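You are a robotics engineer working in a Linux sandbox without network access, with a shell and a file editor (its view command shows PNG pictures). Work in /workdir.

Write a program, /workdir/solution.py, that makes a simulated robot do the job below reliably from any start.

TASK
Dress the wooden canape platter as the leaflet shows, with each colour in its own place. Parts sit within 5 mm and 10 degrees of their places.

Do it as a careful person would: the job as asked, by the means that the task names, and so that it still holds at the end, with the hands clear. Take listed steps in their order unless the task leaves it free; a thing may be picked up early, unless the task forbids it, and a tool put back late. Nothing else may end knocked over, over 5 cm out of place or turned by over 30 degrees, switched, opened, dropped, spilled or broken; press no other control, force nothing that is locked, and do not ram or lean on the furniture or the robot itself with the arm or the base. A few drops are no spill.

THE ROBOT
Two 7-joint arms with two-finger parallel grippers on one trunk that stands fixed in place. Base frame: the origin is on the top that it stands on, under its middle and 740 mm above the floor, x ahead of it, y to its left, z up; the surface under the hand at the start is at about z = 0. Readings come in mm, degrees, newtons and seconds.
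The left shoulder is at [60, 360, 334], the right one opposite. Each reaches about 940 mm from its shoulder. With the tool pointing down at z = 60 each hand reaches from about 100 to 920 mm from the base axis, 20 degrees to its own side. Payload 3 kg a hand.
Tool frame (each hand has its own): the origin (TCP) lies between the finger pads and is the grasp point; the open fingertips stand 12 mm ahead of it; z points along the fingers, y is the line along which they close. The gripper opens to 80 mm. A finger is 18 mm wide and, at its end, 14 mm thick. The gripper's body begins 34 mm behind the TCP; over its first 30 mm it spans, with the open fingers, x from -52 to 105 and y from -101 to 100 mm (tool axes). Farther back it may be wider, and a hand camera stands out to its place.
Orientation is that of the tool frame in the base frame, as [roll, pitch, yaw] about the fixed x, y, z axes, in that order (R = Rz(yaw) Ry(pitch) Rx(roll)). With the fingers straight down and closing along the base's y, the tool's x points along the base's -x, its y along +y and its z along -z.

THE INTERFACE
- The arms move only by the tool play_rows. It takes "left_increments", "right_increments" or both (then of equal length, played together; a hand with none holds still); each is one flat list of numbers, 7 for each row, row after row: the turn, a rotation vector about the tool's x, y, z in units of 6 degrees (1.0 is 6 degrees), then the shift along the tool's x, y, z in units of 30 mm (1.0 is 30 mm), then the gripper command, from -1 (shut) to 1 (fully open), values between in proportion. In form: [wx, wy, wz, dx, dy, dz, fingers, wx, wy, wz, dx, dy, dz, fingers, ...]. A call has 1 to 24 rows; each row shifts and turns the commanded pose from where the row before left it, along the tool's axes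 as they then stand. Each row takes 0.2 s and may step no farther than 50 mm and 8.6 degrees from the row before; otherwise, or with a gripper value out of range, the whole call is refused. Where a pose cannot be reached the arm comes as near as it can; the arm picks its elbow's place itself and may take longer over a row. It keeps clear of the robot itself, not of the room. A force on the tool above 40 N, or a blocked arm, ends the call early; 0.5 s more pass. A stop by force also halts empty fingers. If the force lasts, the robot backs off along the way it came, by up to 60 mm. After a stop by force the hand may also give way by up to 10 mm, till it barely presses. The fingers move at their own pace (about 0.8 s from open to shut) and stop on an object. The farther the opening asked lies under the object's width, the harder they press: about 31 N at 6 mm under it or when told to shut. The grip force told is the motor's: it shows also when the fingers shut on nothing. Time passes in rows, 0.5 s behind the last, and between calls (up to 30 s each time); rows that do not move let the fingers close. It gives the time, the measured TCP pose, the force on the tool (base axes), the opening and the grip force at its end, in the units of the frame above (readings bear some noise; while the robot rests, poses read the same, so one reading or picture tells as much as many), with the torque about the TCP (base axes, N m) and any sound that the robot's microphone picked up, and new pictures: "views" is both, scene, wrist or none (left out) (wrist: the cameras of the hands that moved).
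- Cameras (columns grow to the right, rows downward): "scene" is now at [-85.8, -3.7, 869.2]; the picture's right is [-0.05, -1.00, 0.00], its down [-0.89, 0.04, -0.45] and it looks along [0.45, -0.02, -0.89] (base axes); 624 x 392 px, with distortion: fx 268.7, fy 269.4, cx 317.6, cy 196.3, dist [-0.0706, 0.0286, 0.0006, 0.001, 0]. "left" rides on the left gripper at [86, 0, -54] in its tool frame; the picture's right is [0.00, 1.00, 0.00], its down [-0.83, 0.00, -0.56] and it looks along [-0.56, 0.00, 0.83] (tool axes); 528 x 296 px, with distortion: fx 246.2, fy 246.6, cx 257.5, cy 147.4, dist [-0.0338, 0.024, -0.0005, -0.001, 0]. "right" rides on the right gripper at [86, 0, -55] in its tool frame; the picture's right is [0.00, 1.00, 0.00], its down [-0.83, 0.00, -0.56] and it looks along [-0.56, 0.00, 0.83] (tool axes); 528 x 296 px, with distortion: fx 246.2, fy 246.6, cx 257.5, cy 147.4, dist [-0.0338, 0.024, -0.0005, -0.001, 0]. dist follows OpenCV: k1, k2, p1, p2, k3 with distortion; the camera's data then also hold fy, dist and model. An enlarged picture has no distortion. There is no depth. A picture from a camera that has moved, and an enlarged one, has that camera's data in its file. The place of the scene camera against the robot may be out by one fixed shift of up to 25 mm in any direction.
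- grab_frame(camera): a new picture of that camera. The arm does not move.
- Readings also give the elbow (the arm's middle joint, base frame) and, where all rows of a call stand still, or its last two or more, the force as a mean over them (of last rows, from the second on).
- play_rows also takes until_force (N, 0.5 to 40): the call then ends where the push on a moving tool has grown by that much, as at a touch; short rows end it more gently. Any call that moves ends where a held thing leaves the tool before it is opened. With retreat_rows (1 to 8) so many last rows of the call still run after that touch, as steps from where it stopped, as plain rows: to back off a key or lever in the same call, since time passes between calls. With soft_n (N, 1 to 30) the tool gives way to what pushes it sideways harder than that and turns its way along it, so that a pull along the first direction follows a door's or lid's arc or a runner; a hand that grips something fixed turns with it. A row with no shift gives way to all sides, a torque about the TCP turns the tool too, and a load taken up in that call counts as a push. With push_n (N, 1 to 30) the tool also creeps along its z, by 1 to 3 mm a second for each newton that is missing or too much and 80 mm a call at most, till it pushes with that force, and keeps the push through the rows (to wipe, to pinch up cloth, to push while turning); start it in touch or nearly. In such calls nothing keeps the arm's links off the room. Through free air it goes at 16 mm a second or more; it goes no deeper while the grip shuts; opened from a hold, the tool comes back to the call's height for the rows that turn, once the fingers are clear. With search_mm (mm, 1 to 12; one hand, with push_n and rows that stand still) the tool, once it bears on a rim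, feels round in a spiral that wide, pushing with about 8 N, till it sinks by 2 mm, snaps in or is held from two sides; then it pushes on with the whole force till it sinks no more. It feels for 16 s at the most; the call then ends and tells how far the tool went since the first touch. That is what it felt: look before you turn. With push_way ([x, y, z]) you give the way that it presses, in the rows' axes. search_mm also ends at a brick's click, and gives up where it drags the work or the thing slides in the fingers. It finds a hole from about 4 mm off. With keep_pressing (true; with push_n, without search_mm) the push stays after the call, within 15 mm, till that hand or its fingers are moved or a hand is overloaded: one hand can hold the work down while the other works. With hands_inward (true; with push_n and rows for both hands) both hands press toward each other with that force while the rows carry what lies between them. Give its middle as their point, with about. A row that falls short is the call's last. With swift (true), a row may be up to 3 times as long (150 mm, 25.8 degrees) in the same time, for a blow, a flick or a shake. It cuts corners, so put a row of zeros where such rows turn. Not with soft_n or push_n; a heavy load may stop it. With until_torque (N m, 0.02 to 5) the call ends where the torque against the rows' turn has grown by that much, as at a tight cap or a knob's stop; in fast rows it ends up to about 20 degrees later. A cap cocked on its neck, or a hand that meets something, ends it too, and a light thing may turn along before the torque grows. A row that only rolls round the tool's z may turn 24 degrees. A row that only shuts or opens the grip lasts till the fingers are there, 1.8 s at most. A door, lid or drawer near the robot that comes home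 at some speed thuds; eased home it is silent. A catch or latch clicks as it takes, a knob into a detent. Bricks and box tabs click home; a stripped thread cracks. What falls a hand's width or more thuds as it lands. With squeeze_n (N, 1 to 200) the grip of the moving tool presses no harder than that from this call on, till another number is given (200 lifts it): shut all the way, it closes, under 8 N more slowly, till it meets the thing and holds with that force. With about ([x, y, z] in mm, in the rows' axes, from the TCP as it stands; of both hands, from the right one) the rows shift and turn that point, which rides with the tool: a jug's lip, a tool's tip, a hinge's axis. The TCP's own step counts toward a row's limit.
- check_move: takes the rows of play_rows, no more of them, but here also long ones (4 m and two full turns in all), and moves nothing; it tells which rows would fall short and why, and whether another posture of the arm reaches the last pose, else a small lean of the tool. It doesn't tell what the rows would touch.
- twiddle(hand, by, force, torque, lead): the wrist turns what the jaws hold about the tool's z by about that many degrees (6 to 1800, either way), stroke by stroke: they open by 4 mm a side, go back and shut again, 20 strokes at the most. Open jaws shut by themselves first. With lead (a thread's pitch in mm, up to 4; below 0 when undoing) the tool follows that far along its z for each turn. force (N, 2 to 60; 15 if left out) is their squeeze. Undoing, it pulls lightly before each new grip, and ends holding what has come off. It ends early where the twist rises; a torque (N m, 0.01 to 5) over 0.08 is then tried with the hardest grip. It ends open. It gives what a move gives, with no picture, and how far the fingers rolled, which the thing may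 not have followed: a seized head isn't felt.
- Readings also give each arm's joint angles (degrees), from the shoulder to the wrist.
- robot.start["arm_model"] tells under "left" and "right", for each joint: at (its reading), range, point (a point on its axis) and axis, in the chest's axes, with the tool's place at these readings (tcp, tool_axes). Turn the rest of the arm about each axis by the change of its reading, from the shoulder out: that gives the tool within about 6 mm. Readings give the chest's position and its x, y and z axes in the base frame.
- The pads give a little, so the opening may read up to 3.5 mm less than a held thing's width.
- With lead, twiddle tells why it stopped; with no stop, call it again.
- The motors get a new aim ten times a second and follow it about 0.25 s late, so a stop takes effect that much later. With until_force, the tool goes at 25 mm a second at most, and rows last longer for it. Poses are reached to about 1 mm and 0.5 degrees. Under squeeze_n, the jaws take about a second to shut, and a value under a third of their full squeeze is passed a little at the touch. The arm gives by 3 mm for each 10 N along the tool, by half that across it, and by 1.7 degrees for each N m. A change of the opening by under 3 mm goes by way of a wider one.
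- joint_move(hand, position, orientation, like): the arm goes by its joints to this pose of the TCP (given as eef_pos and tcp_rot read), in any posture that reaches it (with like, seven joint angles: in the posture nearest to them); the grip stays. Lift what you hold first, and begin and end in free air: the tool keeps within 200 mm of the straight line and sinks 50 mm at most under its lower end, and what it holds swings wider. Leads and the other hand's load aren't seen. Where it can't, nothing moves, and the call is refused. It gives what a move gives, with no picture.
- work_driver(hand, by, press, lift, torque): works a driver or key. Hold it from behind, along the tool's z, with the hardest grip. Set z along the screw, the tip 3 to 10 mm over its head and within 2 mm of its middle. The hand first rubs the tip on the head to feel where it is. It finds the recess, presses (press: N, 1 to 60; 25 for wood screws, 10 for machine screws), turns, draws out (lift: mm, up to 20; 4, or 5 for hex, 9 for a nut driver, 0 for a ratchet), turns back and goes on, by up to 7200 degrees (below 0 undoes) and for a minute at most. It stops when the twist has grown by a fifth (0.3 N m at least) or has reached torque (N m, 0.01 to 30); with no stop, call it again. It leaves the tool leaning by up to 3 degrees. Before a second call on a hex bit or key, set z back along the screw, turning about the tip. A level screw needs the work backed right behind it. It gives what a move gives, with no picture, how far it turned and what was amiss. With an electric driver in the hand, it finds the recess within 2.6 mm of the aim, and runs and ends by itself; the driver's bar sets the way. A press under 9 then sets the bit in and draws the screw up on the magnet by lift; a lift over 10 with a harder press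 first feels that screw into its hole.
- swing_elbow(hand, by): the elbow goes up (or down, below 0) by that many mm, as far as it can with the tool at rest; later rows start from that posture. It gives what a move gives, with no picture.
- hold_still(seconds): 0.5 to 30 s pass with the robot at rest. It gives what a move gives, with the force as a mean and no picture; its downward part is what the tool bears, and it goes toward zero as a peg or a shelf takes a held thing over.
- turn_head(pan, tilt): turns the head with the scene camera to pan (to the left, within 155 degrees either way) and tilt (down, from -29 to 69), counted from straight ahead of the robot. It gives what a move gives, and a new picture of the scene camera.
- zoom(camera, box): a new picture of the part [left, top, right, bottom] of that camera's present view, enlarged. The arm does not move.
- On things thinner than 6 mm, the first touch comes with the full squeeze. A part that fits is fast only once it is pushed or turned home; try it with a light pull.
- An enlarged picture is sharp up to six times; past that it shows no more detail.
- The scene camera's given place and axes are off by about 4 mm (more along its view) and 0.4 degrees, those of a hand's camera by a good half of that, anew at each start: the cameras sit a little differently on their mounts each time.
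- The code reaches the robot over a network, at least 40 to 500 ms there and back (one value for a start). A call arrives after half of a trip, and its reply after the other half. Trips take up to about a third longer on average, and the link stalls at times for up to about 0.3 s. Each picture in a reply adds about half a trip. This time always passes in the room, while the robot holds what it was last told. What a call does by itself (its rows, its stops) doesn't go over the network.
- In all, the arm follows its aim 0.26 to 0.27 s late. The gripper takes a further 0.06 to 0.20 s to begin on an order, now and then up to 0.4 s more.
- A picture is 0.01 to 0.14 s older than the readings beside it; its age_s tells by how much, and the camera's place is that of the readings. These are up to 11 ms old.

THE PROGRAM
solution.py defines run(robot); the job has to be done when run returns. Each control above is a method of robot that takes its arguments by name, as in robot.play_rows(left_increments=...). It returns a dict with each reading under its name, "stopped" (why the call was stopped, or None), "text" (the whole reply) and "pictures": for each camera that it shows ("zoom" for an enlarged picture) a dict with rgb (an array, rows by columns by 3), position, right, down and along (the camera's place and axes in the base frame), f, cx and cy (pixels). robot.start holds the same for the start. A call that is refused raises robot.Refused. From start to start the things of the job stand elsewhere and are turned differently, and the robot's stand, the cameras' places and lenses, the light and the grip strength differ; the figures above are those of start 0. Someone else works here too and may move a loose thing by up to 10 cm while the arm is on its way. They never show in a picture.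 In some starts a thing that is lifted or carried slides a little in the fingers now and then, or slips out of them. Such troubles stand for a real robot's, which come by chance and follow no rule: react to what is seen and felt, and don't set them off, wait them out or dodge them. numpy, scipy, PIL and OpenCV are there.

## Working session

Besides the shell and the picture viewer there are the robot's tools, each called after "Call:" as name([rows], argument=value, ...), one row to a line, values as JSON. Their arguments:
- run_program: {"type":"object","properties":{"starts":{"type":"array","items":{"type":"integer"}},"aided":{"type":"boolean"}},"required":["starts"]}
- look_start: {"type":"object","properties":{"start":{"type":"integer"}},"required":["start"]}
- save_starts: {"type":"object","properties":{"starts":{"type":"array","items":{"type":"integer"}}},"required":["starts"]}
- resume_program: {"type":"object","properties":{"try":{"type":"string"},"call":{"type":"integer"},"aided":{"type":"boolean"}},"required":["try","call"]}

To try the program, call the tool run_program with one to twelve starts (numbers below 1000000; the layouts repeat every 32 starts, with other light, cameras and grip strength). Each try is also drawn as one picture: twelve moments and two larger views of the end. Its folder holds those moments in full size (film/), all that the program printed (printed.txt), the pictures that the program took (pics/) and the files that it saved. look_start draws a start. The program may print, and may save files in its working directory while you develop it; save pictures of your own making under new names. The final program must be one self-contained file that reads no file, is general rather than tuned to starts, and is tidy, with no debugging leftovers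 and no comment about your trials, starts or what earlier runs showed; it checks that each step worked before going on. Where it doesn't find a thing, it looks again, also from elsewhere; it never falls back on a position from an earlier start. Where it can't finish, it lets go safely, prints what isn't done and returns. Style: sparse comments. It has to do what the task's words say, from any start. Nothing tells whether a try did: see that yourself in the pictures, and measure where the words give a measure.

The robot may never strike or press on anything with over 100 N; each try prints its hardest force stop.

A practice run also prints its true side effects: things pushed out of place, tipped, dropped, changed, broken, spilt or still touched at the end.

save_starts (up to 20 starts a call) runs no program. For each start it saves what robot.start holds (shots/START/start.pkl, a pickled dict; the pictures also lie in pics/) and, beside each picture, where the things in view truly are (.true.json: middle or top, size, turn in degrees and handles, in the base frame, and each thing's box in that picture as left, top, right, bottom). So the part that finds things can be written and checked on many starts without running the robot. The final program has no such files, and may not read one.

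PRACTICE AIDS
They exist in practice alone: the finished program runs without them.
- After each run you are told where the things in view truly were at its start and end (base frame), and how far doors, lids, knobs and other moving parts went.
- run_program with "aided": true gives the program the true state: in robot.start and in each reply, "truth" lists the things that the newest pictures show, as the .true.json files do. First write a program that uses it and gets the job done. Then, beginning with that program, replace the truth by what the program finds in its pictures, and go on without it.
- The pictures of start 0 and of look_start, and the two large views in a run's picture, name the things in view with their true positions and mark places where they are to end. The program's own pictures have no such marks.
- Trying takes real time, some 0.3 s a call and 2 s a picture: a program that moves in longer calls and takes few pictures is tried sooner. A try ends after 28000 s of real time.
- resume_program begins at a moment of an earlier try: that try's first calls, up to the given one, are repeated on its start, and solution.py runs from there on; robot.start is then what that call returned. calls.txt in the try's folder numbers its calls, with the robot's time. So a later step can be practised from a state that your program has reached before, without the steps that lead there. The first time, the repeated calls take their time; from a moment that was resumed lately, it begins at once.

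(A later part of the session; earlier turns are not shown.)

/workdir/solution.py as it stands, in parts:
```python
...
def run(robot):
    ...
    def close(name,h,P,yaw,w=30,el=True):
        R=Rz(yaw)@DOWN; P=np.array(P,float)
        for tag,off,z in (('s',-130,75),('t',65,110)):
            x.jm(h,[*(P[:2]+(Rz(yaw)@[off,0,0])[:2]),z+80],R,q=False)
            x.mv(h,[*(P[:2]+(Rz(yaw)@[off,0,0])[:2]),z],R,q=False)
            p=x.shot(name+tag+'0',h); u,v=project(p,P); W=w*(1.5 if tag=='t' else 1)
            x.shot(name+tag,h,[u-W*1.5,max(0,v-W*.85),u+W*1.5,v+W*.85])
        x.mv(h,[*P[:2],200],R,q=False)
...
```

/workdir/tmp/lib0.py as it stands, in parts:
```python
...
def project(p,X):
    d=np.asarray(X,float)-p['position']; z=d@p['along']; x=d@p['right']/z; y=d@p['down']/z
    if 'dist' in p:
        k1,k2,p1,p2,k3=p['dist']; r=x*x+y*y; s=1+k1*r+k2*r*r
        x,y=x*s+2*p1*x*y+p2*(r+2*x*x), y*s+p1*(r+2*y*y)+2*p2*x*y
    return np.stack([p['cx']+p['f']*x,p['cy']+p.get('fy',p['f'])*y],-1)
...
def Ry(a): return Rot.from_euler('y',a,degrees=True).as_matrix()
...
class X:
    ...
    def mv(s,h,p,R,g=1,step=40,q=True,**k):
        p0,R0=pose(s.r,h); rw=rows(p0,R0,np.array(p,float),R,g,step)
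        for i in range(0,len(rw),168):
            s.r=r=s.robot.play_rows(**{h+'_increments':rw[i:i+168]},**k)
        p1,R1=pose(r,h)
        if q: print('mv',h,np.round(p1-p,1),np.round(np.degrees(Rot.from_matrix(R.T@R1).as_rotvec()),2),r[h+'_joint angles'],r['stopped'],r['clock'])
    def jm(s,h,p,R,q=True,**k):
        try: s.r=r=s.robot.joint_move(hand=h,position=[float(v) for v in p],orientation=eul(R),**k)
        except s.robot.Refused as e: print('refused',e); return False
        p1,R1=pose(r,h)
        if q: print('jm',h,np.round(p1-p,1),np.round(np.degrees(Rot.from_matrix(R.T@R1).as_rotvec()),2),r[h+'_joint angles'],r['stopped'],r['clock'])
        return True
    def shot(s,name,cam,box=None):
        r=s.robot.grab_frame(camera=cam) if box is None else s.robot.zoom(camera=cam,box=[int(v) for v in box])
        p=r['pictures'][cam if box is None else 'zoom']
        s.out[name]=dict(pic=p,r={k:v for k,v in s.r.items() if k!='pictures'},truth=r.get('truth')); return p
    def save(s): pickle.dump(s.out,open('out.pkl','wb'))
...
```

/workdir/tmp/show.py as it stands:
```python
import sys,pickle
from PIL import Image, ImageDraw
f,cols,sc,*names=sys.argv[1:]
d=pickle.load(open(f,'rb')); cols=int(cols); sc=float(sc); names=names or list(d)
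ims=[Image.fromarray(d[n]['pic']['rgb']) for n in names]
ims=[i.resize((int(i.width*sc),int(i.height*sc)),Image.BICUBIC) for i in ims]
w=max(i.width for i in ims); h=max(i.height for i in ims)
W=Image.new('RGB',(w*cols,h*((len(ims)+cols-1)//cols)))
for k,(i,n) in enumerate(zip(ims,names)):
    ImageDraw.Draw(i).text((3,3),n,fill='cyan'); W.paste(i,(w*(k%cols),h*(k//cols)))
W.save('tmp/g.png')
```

```bash
cd /workdir; sed -i "s/('s',-130,75)/('s',-75,75)/; s/v+W\*.85\])/min(296,v+W*.85)])/" solution.py
```

```text
(no output)
```

Call:
run_program(starts=[5], aided=true)

```text
start 5: the program ran to its end; ended at 158 s after 99 calls; force stops 2, the hardest at 40 N; side effects: none; picture: runs/008_start5/film.png
truly, at the start (base frame, mm): canape platter middle [390.0, 0.0, 24.0], turned -90.0 degrees; tart shell middle [420.0, 404.0, 8.0], turned -97.0 degrees; beetroot cup middle [476.0, -292.0, 15.0], turned 133.0 degrees; mozzarella pearl middle [501.0, -21.0, 11.0], turned 80.0 degrees; salmon cone middle [506.0, 352.0, 11.0], turned -177.0 degrees; tart shell middle [153.0, 143.0, 8.0], turned -110.0 degrees; cucumber cup middle [194.0, -265.0, 11.0], turned 165.0 degrees; cherry tomato middle [172.0, -16.0, 11.0], turned -32.0 degrees; avocado cone middle [623.0, 268.0, 11.0], turned 147.0 degrees; tart shell middle [118.0, 252.0, 8.0], turned -96.0 degrees; beetroot cup middle [379.0, -420.0, 11.0], turned 134.0 degrees; mozzarella pearl middle [528.0, -66.0, 11.0], turned -18.0 degrees; avocado cone middle [537.0, 150.0, 11.0], turned -61.0 degrees; tart shell middle [271.0, 12.0, 8.0], turned 153.0 degrees; cucumber cup middle [525.0, 49.0, 11.0], turned 59.0 degrees; cherry tomato middle [249.0, -134.0, 11.0], turned 10.0 degrees
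truly, at the end (base frame, mm): canape platter middle [390.0, 0.0, 24.0], turned -90.0 degrees; tart shell middle [420.0, 404.0, 8.0], turned -97.0 degrees; beetroot cup middle [476.0, -292.0, 15.0], turned 133.0 degrees; mozzarella pearl middle [501.0, -21.0, 11.0], turned 80.0 degrees; salmon cone middle [506.0, 352.0, 11.0], turned -177.0 degrees; tart shell middle [153.0, 143.0, 8.0], turned -110.0 degrees; cucumber cup middle [194.0, -265.0, 11.0], turned 165.0 degrees; cherry tomato middle [172.0, -16.0, 11.0], turned -32.0 degrees; avocado cone middle [623.0, 268.0, 11.0], turned 147.0 degrees; tart shell middle [118.0, 252.0, 8.0], turned -96.0 degrees; beetroot cup middle [379.0, -420.0, 11.0], turned 134.0 degrees; mozzarella pearl middle [528.0, -66.0, 11.0], turned -18.0 degrees; avocado cone middle [537.0, 150.0, 11.0], turned -61.0 degrees; tart shell middle [183.0, -215.0, 8.0], turned 67.0 degrees; cucumber cup middle [525.0, 49.0, 11.0], turned 59.0 degrees; cherry tomato middle [249.0, -133.0, 11.0], turned 10.0 degrees
grip 62.1 0.0 [0.0, -0.9, 0.0] 50.4
mv right [-0.5 -0.9 -1.1] [ 0.1 -0.3 -0.2] [-4.1, 42.7, 52.0, 141.1, -76.0, 33.3, 22.2] None 53.8
grip 49.3 8.4 [-0.5, 0.3, 0.4] 56.0
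grip 49.3 8.4 [1.0, 0.1, -0.7] 58.8
grip 49.3 8.4 [0.1, 0.1, 0.6] 61.7
mv right [0.7 0.9 8.4] [0.1 0.2 0.1] [-17.3, 28.6, 44.6, 149.1, -64.5, 22.0, 56.5] stopped in row 13 (right hand): the force on the tool changed by as much as was asked; the commanded pose now lies on the row's line, as far along as the tool got 68.0
[360.7, -107.1, 32.4] [0.1, 0.8, -0.1] 
grip 61.9 0.1 [0.3, 0.5, -0.1] 69.4
[('tart shell', [361.0, -107.0, 23.0], 0, [15.0, 31.0])]
refused it found no way there; nothing moved
grip 41.8 0.0 [-0.7, 0.1, 0.1] 77.4
mv right [ 105.3 -106.2  225.5] [-4.00e-02  9.00e-02  4.76e+01] [-44.6, -74.9, 48.0, 173.7, 46.8, 79.2, -52.3] None 82.2
grip 0.0 0.1 [-0.2, 0.8, 0.4] 85.8
grip 0.0 0.0 [-0.3, 0.2, 0.0] 88.2
grip 0.0 0.0 [0.4, -0.1, 0.3] 92.2
mv right [ 0.8 -1.5  1.3] [-0.2 -0.1 -0.2] [29.9, 18.1, 6.4, 155.0, -14.2, 7.2, 19.9] stopped in row 20 (right hand): the force on the tool changed by as much as was asked; the commanded pose now lies on the row's line, as far along as the tool got 100.2
[360.8, -109.5, 31.3] [-0.3, 0.1, 0.7] 
grip 2.5 0.1 [0.9, 0.5, 0.1] 106.2
[]
grip 2.3 0.2 [0.2, -0.2, 0.5] 121.5
mv right [ 0.9 -0.2 22.2] [ 0.1  0.3 -0. ] [-24.7, -67.8, 108.1, 163.3, 100.5, 63.6, -66.8] stopped in row 3 (right hand): the force on the tool changed by as much as was asked; the commanded pose now lies on the row's line, as far along as the tool got 124.2
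grip 0.0 30.5 [0.3, 0.2, 1.6] 125.6
grip 0.0 30.2 [-0.7, -1.0, -0.1] 128.4
grip 0.0 30.6 [-0.2, -0.4, 0.0] 131.2
mv right [-1.8 -1.6 -0.8] [-0.3  0.  -0.1] [-61.0, -43.1, 115.8, 148.8, 78.9, 39.0, -43.3] None 138.8
[358.2, -109.6, 44.2] [0.1, 0.7, 0.4] 
grip 35.1 0.2 [-0.3, 0.2, -0.2] 140.4
[]
```

```bash
cd /workdir; python3 tmp/show.py runs/008_start5/out.pkl 4 0.9 tarts tartt beets beett toms tomt cones conet tartg tarth tartp conet0; python3 -c "
import pickle
d=pickle.load(open('runs/008_start5/out.pkl','rb'))
print(d['tarth']['truth']); print(d['tarth']['r']['text'])"
```

```text
[{'name': 'canape platter', 'centre': [390.0, 0.0, 24.0], 'size': [300.0, 140.0, 48.0], 'yaw': -90.0, 'tilt': 0, 'foot_top_z': [0.0, 48.0]}, {'name': 'tart shell', 'centre': [420.0, 404.0, 8.0], 'size': [50.0, 50.0, 16.0], 'yaw': -97.0, 'tilt': 0, 'foot_top_z': [0.0, 16.0]}, {'name': 'beetroot cup', 'centre': [476.0, -292.0, 15.0], 'size': [29.0, 29.0, 22.0], 'yaw': 133.0, 'tilt': 0, 'foot_top_z': [4.0, 26.0]}, {'name': 'mozzarella pearl', 'centre': [501.0, -21.0, 11.0], 'size': [23.0, 23.0, 22.0], 'yaw': 80.0, 'tilt': 0, 'foot_top_z': [0.0, 22.0]}, {'name': 'salmon cone', 'centre': [506.0, 352.0, 11.0], 'size': [32.0, 32.0, 90.0], 'yaw': -177.0, 'tilt': 80, 'foot_top_z': [-16.0, 38.0]}, {'name': 'tart shell', 'centre': [153.0, 143.0, 8.0], 'size': [50.0, 50.0, 16.0], 'yaw': -110.0, 'tilt': 0, 'foot_top_z': [0.0, 16.0]}, {'name': 'cucumber cup', 'centre': [194.0, -265.0, 11.0], 'size': [29.0, 29.0, 22.0], 'yaw': 165.0, 'tilt': 0, 'foot_top_z': [0.0, 22.0]}, {'name': 'cherry tomato', 'centre': [172.0, -16.0, 11.0], 'size': [23.0, 23.0, 22.0], 'yaw': -32.0, 'tilt': 0, 'foot_top_z': [0.0, 22.0]}, {'name': 'avocado cone', 'centre': [623.0, 268.0, 11.0], 'size': [32.0, 32.0, 90.0], 'yaw': 147.0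, 'tilt': 80, 'foot_top_z': [-16.0, 38.0]}, {'name': 'tart shell', 'centre': [118.0, 252.0, 8.0], 'size': [50.0, 50.0, 16.0], 'yaw': -96.0, 'tilt': 0, 'foot_top_z': [0.0, 16.0]}, {'name': 'beetroot cup', 'centre': [379.0, -420.0, 11.0], 'size': [29.0, 29.0, 22.0], 'yaw': 134.0, 'tilt': 0, 'foot_top_z': [0.0, 22.0]}, {'name': 'mozzarella pearl', 'centre': [528.0, -66.0, 11.0], 'size': [23.0, 23.0, 22.0], 'yaw': -18.0, 'tilt': 0, 'foot_top_z': [0.0, 22.0]}, {'name': 'avocado cone', 'centre': [537.0, 150.0, 11.0], 'size': [32.0, 32.0, 90.0], 'yaw': -61.0, 'tilt': 80, 'foot_top_z': [-16.0, 38.0]}, {'name': 'tart shell', 'centre': [361.0, -107.0, 122.0], 'size': [50.0, 50.0, 16.0], 'yaw': 93.0, 'tilt': 1, 'foot_top_z': [113.0, 130.0]}, {'name': 'cucumber cup', 'centre': [525.0, 49.0, 11.0], 'size': [29.0, 29.0, 22.0], 'yaw': 59.0, 'tilt': 0, 'foot_top_z': [0.0, 22.0]}, {'name': 'cherry tomato', 'centre': [249.0, -134.0, 11.0], 'size': [23.0, 23.0, 22.0], 'yaw': 10.0, 'tilt': 0, 'foot_top_z': [0.0, 22.0]}]
clock: 61.7
left_eef_pos: [330.5, 399.7, 600.0]
left_tcp_rot: [-180.0, -34.0, -179.8]
left_ft_force: [-0.2, 0.3, 0.8]
left_mean force: [-0.29, -0.07, -0.26]
left_wrist_torque: [0.02, 0.01, 0.02]
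left_opening: 79.9
left_grasp_force: 0.1
left_joint angles: [-17.1, -22.4, 8.6, 99.8, -3.2, 135.9, -11.5]
left_elbow: [21.9, 335.2, 658.2]
right_eef_pos: [359.8, -107.6, 129.7]
right_tcp_rot: [-179.8, 0.1, -149.8]
right_ft_force: [0.1, 0.1, 0.6]
right_mean force: [0.05, -0.04, -0.17]
right_wrist_torque: [0.02, -0.01, 0.01]
right_opening: 49.3
right_grasp_force: 8.4
right_joint angles: [-58.2, 20.2, 90.7, 155.3, -41.4, 31.7, 39.2]
right_elbow: [189.3, -408.3, 630.8]
right joints allow a turn about the tool's z of: [100.0, -270.0]
chest position: [0.0, -0.0, 333.9]
chest axes: [[1.0, 0.0, 0.0], [0.0, 1.0, 0.0], [0.0, 0.0, 1.0]]
head pan, tilt: [-0.3, 63.7]
hardest press of base, trunk or arm so far: 102 N
stops so far: 2
```

View /workdir/tmp/g.png

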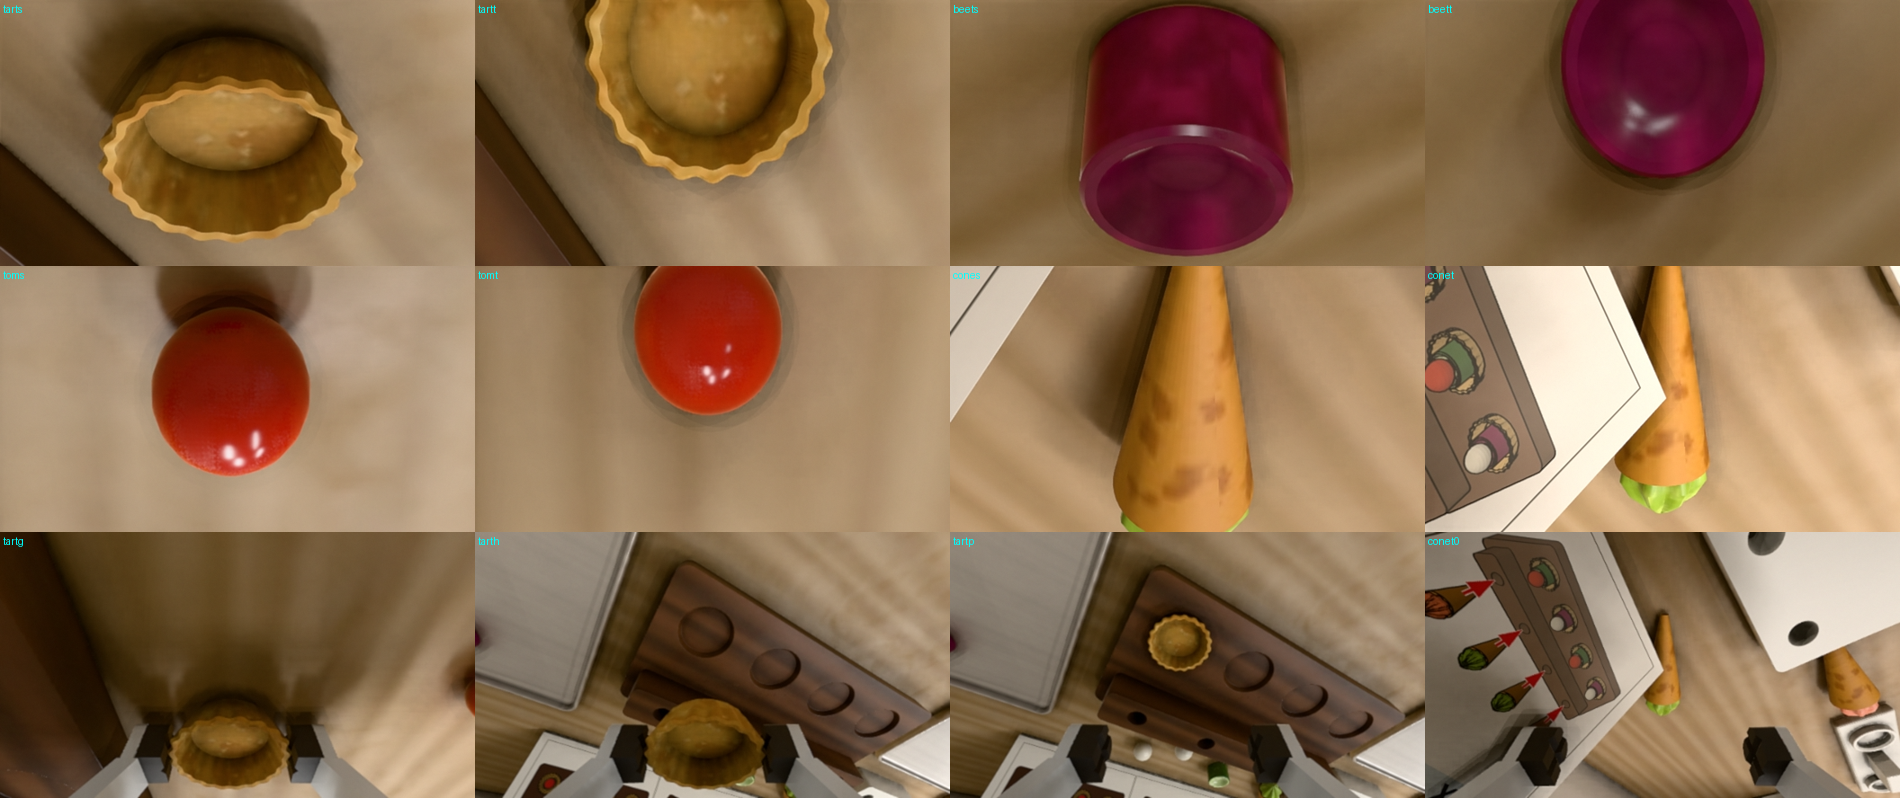

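```bash
cd /workdir; python3 -c "
import pickle
d=pickle.load(open('runs/008_start5/out.pkl','rb'))
for k in d:
    r=d[k]['r']
    if k.endswith('0'): print(k,r['clock'],r['right_eef_pos'],r['right_joint angles'],r['right_elbow'],[l for l in r['text'].split('\n') if 'so far' in l],r['stopped'])
"; sed -n 1,32p runs/008_start5/calls.txt | tr '\n' ';'
```

```text
tarts0 9.6 [232.4, -52.3, 75.7] [1.5, 8.8, 51.6, 162.4, -30.7, 14.2, 22.4] [157.5, -291.7, 637.6] [] None
tartt0 13.5 [303.6, 67.8, 110.0] [27.8, 16.4, 30.5, 138.5, -17.3, 28.3, 12.4] [179.6, -247.5, 619.0] [] None
beets0 21.9 [325.9, -367.1, 73.0] [-138.8, -19.7, 126.0, 152.8, -134.2, -21.9, -189.6] [216.1, -310.9, 616.5] [] None
beett0 29.3 [424.7, -468.5, 109.2] [-103.2, -27.3, 97.5, 155.4, 54.9, 33.5, -9.6] [177.6, -228.0, 611.3] [] None
toms0 39.0 [247.0, -210.0, 73.6] [-96.3, -16.0, 122.7, 157.8, -134.9, -18.8, 74.0] [142.3, -238.4, 623.1] [] None
tomt0 44.3 [249.2, -68.9, 109.9] [-46.3, 47.1, 87.9, 159.0, -73.6, 49.9, 16.2] [278.2, -473.9, 545.4] ['hardest press of base, trunk or arm so far: 33 N', 'stops so far: 1'] None
cones0 152.3 [329.8, -400.5, 599.4] [-15.2, -22.4, 7.3, 100.0, -3.5, 135.9, -11.1] [19.7, -338.6, 658.0] ['hardest press of base, trunk or arm so far: 102 N', 'stops so far: 3'] None
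conet0 155.6 [329.7, -400.6, 599.3] [-15.2, -22.4, 7.2, 100.0, -3.5, 135.9, -11.1] [19.6, -334.8, 657.9] ['hardest press of base, trunk or arm so far: 102 N', 'stops so far: 5, the hardest at 40 N'] stopped in row 3 (left hand): the force on the tool passed its limit at 40 N (the readings are from after the stop); the commanded pose is now the measured one
1 1.7 s play_rows;2 3.1 s play_rows;3 5.5 s joint_move;4 7.9 s joint_move;5 9.6 s play_rows;6 9.8 s grab_frame;7 10.2 s zoom;8 12.1 s joint_move;9 13.5 s play_rows;10 13.7 s grab_frame;11 14.1 s zoom;12 15.7 s play_rows;13 20.6 s joint_move;14 21.9 s play_rows;15 22.2 s grab_frame;16 22.6 s zoom;17 28.1 s joint_move;18 29.3 s play_rows;19 29.6 s grab_frame;20 30.0 s zoom;21 31.5 s play_rows;22 37.5 s joint_move;23 39.0 s play_rows;24 39.3 s grab_frame;25 39.7 s zoom;26 42.9 s joint_move;27 44.3 s play_rows;28 44.6 s grab_frame;29 45.0 s zoom;30 47.1 s play_rows;31 49.2 s joint_move;32 50.4 s play_rows;
```

View /workdir/runs/008_start5/film.png

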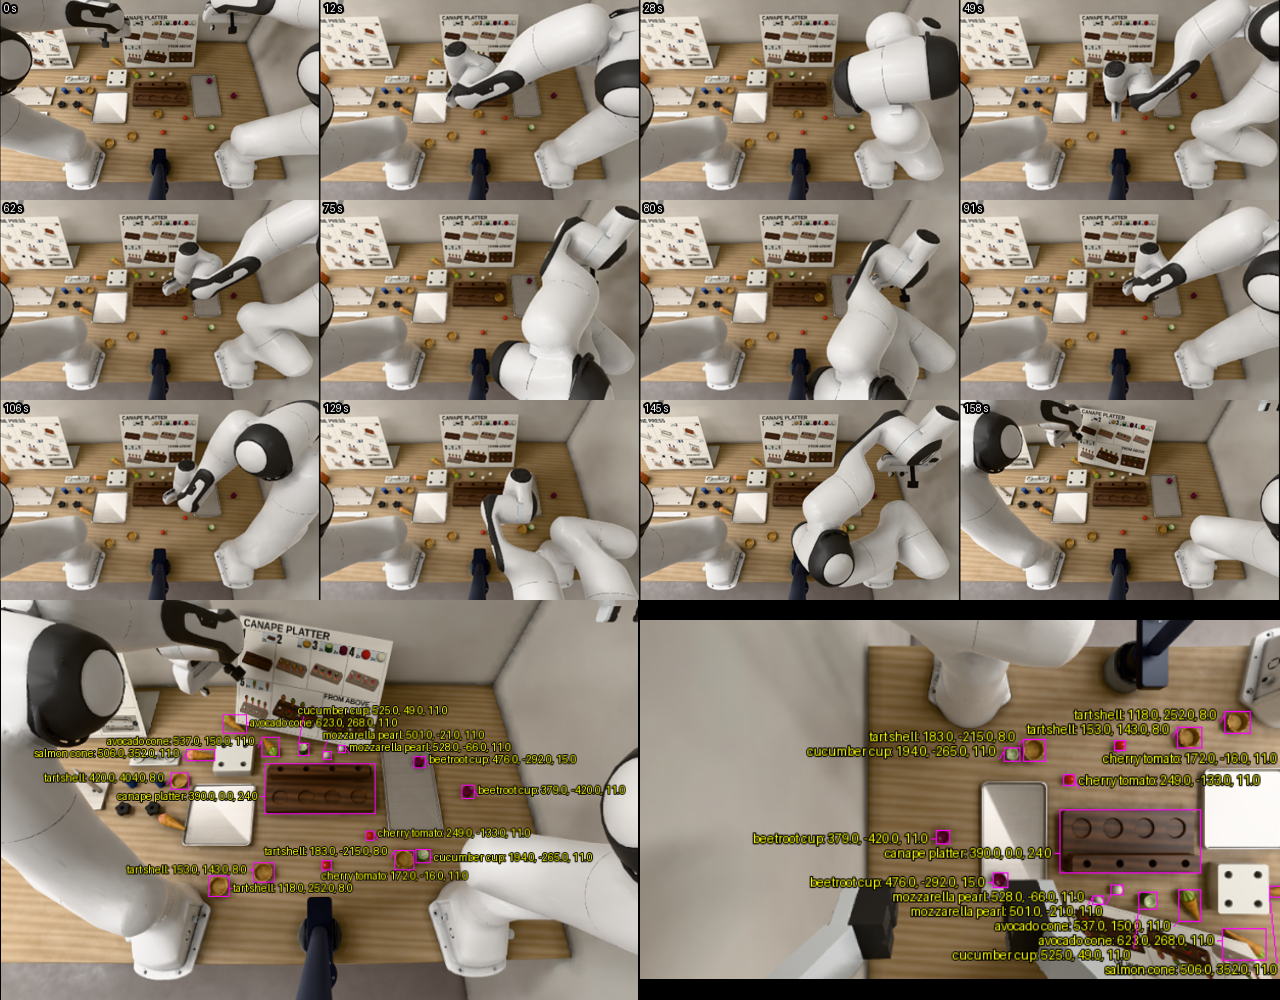

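```bash
mkdir -p /workdir/src; cd /workdir/src; cat > a_head.py <<'E'
"""Dress the canape platter as its leaflet shows. Units: mm, degrees, newtons; base frame."""
from dataclasses import dataclass, field

import cv2
import numpy as np
from scipy import ndimage
from scipy.optimize import least_squares
from scipy.spatial.transform import Rotation

UP = np.array([0.0, 0.0, 1.0])
DOWN = np.diag([-1.0, 1.0, -1.0])


def turn(axis, degrees):
    return Rotation.from_euler(axis, degrees, degrees=True).as_matrix()


def unit(v):
    return v / np.maximum(np.linalg.norm(v, axis=-1, keepdims=True), 1e-9)


def heading(degrees):
    return np.array([np.cos(np.radians(degrees)), np.sin(np.radians(degrees)), 0.0])


def lattice(*axes):
    return np.stack(np.meshgrid(*axes, indexing="ij"), -1).reshape(-1, len(axes)).astype(float)

E
cat > c_arm.py <<'E'

# ---------------------------------------------------------------- the arm's shape and reach

def balls(xs, ys, zs, radius):
    centres = lattice(xs, ys, zs)
    return np.c_[centres, np.full(len(centres), radius)]


# The gripper without its fingers, as balls (x, y, z, radius) in the tool frame.
PALM = np.vstack([
    balls([-10, 10], np.linspace(-91, 91, 13), [-45], 11),
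    balls([0], np.linspace(-80, 80, 7), [-62, -95], 27),
    balls([-20, 20], [-40, 0, 40], [-60], 13),
    balls([-43], [-10, 10], [-53, -75], 11),
    balls([91], [-5, 5], [-58], 14), balls([83], [0], [-65], 17), balls([55], [0], [-78], 12),
    balls([0], [-75, 75], [-128], 27),
    balls([0], [0], [-130, -165], 46),
])


def fingers(opening):
    one = np.vstack([balls([-5.5, 0, 5.5], [3.5, 11], [8.5, 2, -4], 3.6),
                     balls([-5.5, 5.5], [16], [-13], 5), balls([-6, 6], [21.5], [-21, -29], 5.5),
                     balls([-6, 6], [12], [-29], 5.5)])
    one[:, 1] += opening / 2
    return np.vstack([one, one * [1, -1, 1, 1]])


class Arm:
    """Kinematics of one arm for many postures at once; joint angles in degrees."""

    def __init__(self, start, name):
        model, chest = start["arm_model"][name], np.array(start["chest position"])
        self.name, self.at = name, np.array(model["at"])
        self.low, self.high = np.array(model["range"]).T
        self.points, self.axes = np.array(model["point"]) + chest, unit(np.array(model["axis"]))
        self.tcp, self.tool = np.array(model["tcp"]) + chest, np.array(model["tool_axes"]).T
        self.cross = np.array([np.cross(np.eye(3), a) for a in self.axes])
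        shoulder, _, upper, elbow, wrist, _, flange = self.points
        a = self.axes
        fore = unit(wrist - elbow) @ a[4] * a[4]
        fore = unit(fore)
        links = [(1, shoulder + s * a[1], 62) for s in (-68, 0, 68)]
        links += [(2, shoulder + s * (upper - shoulder), 64) for s in (0.3, 0.55, 0.8)]
        links += [(3, elbow + s * a[3], 60) for s in (-55, 0, 55)]
        links += [(4, wrist - s * fore, 60) for s in (300, 240, 180)]
        links += [(4, wrist - s * fore + t * a[5], 50) for s, t in ((120, 65), (60, 80), (0, 80))]
        links += [(5, wrist, 56), (5, flange - 100 * self.tool[:, 2], 50), (5, flange - 145 * self.tool[:, 2], 48)]
        self.link = np.array([k for k, _, _ in links])
        self.centres = np.array([c for _, c, _ in links])
        self.radii = np.array([r for _, _, r in links], float)

    def chain(self, q):
        """Rotation and shift of every link, from where it lay at the model's reading."""
        angle = np.radians(np.atleast_2d(q) - self.at)[:, :, None, None]
        own = np.eye(3) + np.sin(angle) * self.cross + (1 - np.cos(angle)) * (self.cross @ self.cross)
        R, t = np.empty_like(own), np.empty(own.shape[:3])
        last_R, last_t = np.eye(3), np.zeros(3)
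        for k, point in enumerate(self.points):
            R[:, k] = last_R @ own[:, k]
            t[:, k] = last_t + last_R @ point - R[:, k] @ point
            last_R, last_t = R[:, k], t[:, k]
        return R, t

    def pose(self, q):
        R, t = self.chain(q)
        return R[:, 6] @ self.tcp + t[:, 6], R[:, 6] @ self.tool

    def body(self, q):
        R, t = self.chain(q)
        return np.einsum("nkij,kj->nki", R[:, self.link], self.centres) + t[:, self.link]

    def solve(self, p, R, q, rounds=30, ease=0.0):
        """Postures near q for the tool poses (p, R), and which of them reach theirs."""
        q = np.array(q, float)
        for i in range(rounds + 1):
            links, shifts = self.chain(q)
            tcp = links[:, 6] @ self.tcp + shifts[:, 6]
            miss = Rotation.from_matrix(R @ (links[:, 6] @ self.tool).transpose(0, 2, 1), ).as_rotvec()
            error = np.c_[(p - tcp) / 300, miss]
            if i == rounds:
                return q, np.abs(error).max(1) < 0.003
            axes = np.einsum("nkij,kj->nki", links, self.axes)
            points = np.einsum("nkij,kj->nki", links, self.points) + shifts
            J = np.concatenate([np.cross(axes, tcp[:, None] - points) / 300, axes], 2).transpose(0, 2, 1)
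            push = np.exp((self.low - q) / 15) - np.exp((q - self.high) / 15)
            push = push * (ease if i < rounds - 5 else 0.0)
            wanted = (error - np.einsum("nij,nj->ni", J, push))[:, :, None]
            step = push + np.einsum("nij,ni->nj", J, np.linalg.solve(J @ J.transpose(0, 2, 1) + 1e-3 * np.eye(6), wanted)[:, :, 0])
            step *= np.minimum(1, 0.5 / np.maximum(np.abs(step).max(1, keepdims=True), 1e-9))
            q = np.clip(q + np.degrees(step), self.low, self.high)
E
cd ../tmp; cat > t.py <<'E'
import sys; sys.path.insert(0,'.')
from lib0 import project, pickle, Image, pose, Rot
exec(open('../src/a_head.py').read()+open('../src/c_arm.py').read())
import time
def draw(st,pic,r):
    im=cv2.resize(pic['rgb'],None,fx=1.5,fy=1.5,interpolation=cv2.INTER_CUBIC)
    for h in('left','right'):
        A=Arm(st,h); q=np.array(r[h+'_joint angles']); C=A.body(q)[0]; p,R=A.pose(q)
        H=np.vstack([PALM,fingers(80)]); C=np.vstack([C,H[:,:3]@R[0].T+p[0]]); rad=np.r_[A.radii,H[:,3]]
        for c,rr in zip(C,rad):
            z=(c-pic['position'])@pic['along']
            if z<30: continue
            q2={k:v for k,v in pic.items()}
            u,v=project(q2,c)*1.5
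            if abs(u)<5000 and abs(v)<5000: cv2.circle(im,(int(u),int(v)),int(rr*pic['f']/z*1.5),(255,0,0) if h=='left' else (0,0,255),1)
    return im
ims=[]
for s in (3,22,19,26):
    st=pickle.load(open(f'../shots/{s}/start.pkl','rb')); ims.append(draw(st,st['pictures']['scene'],st))
Image.fromarray(np.vstack([np.hstack(ims[:2]),np.hstack(ims[2:])])).save('g.png')
st=pickle.load(open(f'../shots/5/start.pkl','rb')); A=Arm(st,'right')
d=pickle.load(open('../runs/008_start5/out.pkl','rb'))
for k in ('tarts0','beets0','toms0','tomt0'):
    r=d[k]['r']; p,R=A.pose(r['right_joint angles']); p1,R1=pose(r,'right'); print((p[0]-p1).round(1), np.degrees(Rot.from_matrix(R[0].T@R1).magnitude()).round(2), (A.body(r['right_joint angles'])[0][:,1]-A.radii).min())
q=np.tile(A.at,(500,1))+np.random.randn(500,7)*10; t=time.time(); q,ok=A.solve(np.array([400,0,50.]),DOWN,q,ease=.2); print(time.time()-t,ok.mean(),q[:3].round())
E
python3 t.py
```

```text
[-0.1 -0.  -0.3] 0.03 -489.9766550127992
[-0.2 -0.  -0.2] 0.04 -534.1960415236135
[-0.2  0.1 -0. ] 0.16 -429.46029791293523
[0.7 0.  0.2] 0.16 -560.396274642397
0.2954542636871338 1.0 [[ 34.  24.  11. 137. -13.  20.  56.]
 [ 44.  23.   2. 137.  -3.  20.  49.]
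 [ 24.  25.  19. 136. -22.  21.  63.]]
```

View /workdir/tmp/g.png

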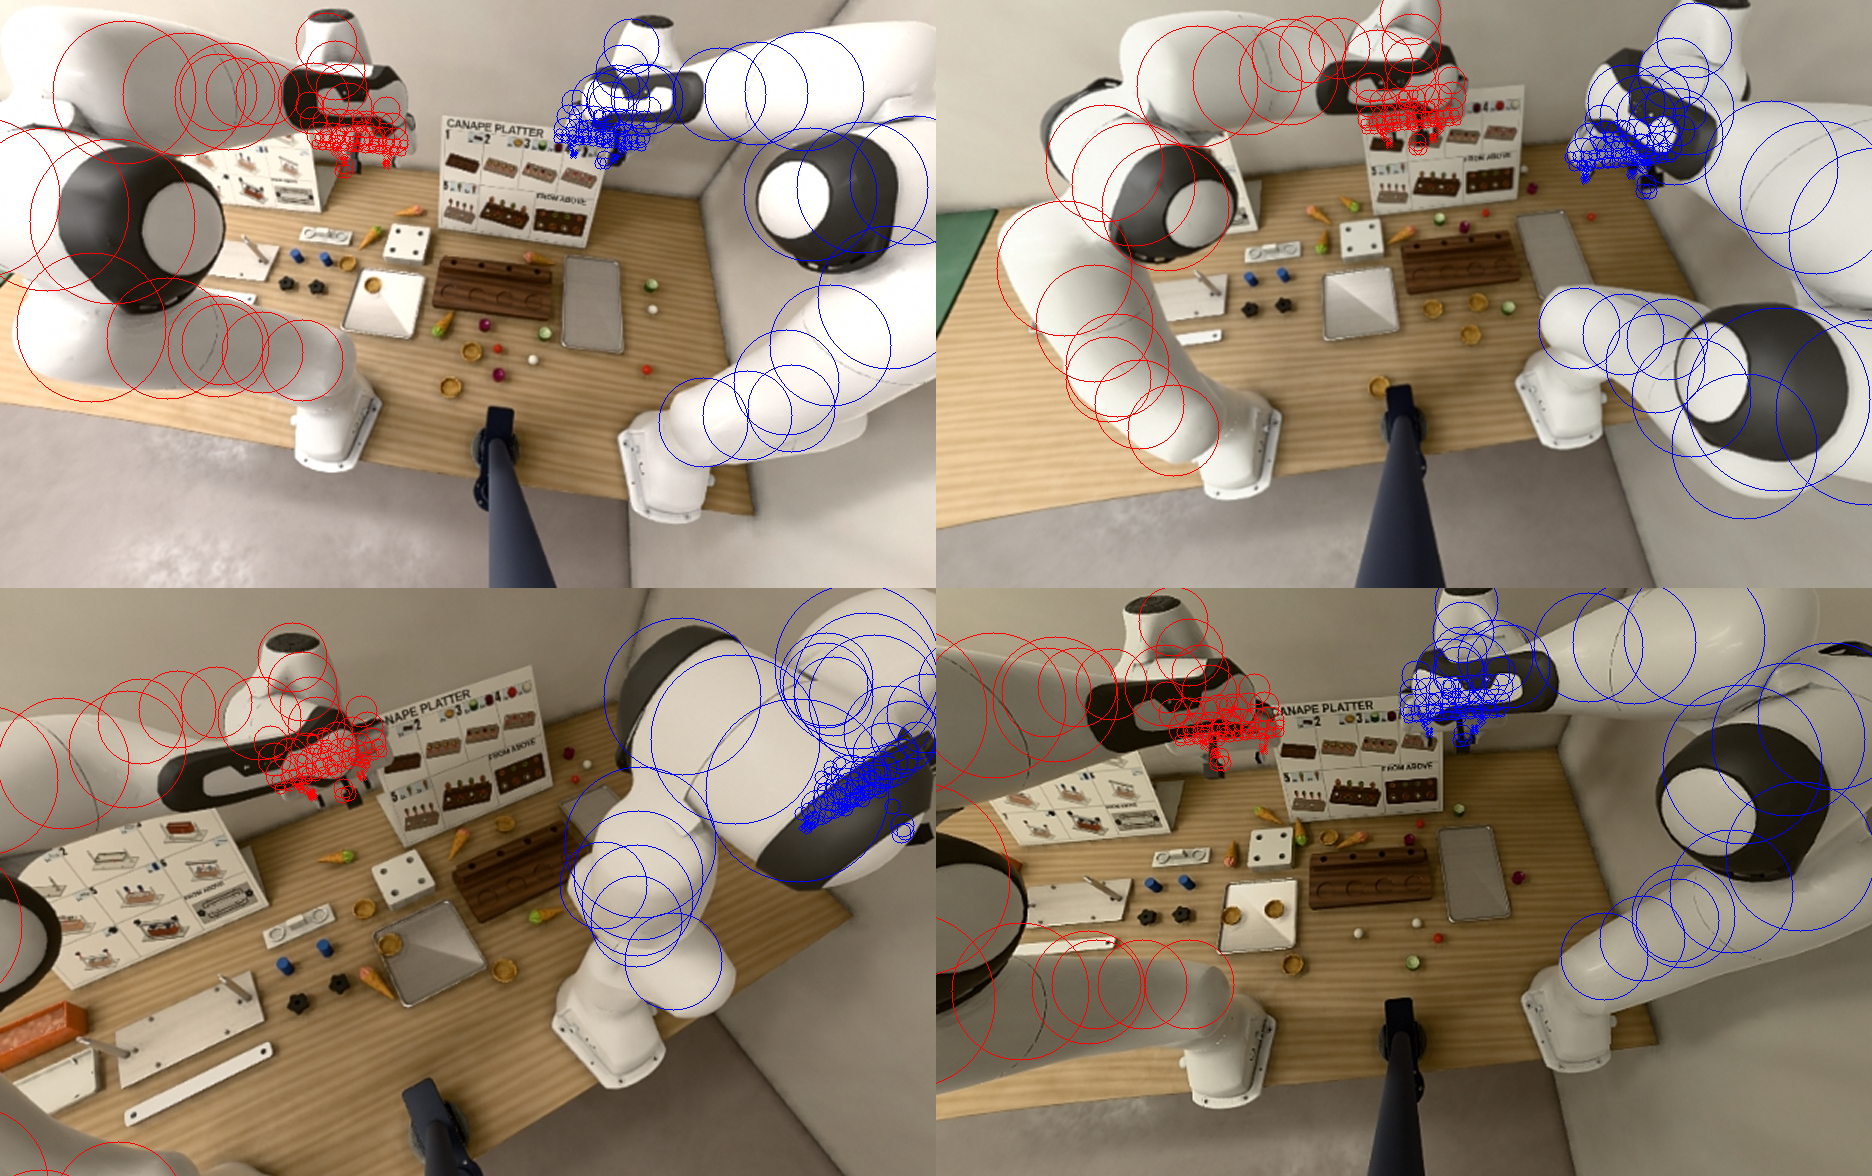

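```bash
cd /workdir; python3 - <<'E'
s=open('src/c_arm.py').read()
s=s.replace("""        a = self.axes
        fore = unit(wrist - elbow) @ a[4] * a[4]
        fore = unit(fore)
""","""        a, self.side = self.axes, np.sign(shoulder[1])
        fore, plate = a[4] * np.sign((wrist - elbow) @ a[4]), -self.side * a[5]
""").replace("(300, 240, 180)","(350, 300, 240, 180)").replace("t * a[5], 50","t * plate, 50")
open('src/c_arm.py','w').write(s)
E
cat tmp/lib0.py > solution.py; cat >> solution.py <<'E'
def run(robot):
    x=X(robot)
    for h in('left','right'):
        p,R=pose(x.r,h); x.mv(h,[p[0],p[1],480],R,q=False)
    for h,s in(('left',1),('right',-1)):
        x.jm(h,[330,360*s,600],Ry(15)@DOWN,like=[0,-28,0,105,0,120,0],q=False)
    print(x.r['left_joint angles'],x.r['right_joint angles'])
    sc=x.shot('scene','scene'); x.shot('left','left'); x.shot('right','right')
    T=x.out['scene']['truth']; c=[t for t in T if 'platter' in t['name']][0]['centre']
    def tile(name,P):
        uv=project(sc,P); lo=np.clip(uv.min(0),0,[624,392]); hi=np.clip(uv.max(0),0,[624,392]); x.shot(name,'scene',[*lo,*hi])
    for i,(a,b) in enumerate(((-40,380),(320,780))):
        for j,(u,v) in enumerate(((-560,40),(-40,560))):
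            tile(f't{i}{j}',[[xx,c[1]+yy,0] for xx in(a,b) for yy in(u,v)])
    tile('leaf',[[xx,c[1]+yy,zz] for xx,zz in((470,0),(720,290)) for yy in(-280,280)])
    x.out['start']={k:v for k,v in robot.start.items() if k!='pictures'}
    x.save()
E
```

```text
(no output)
```

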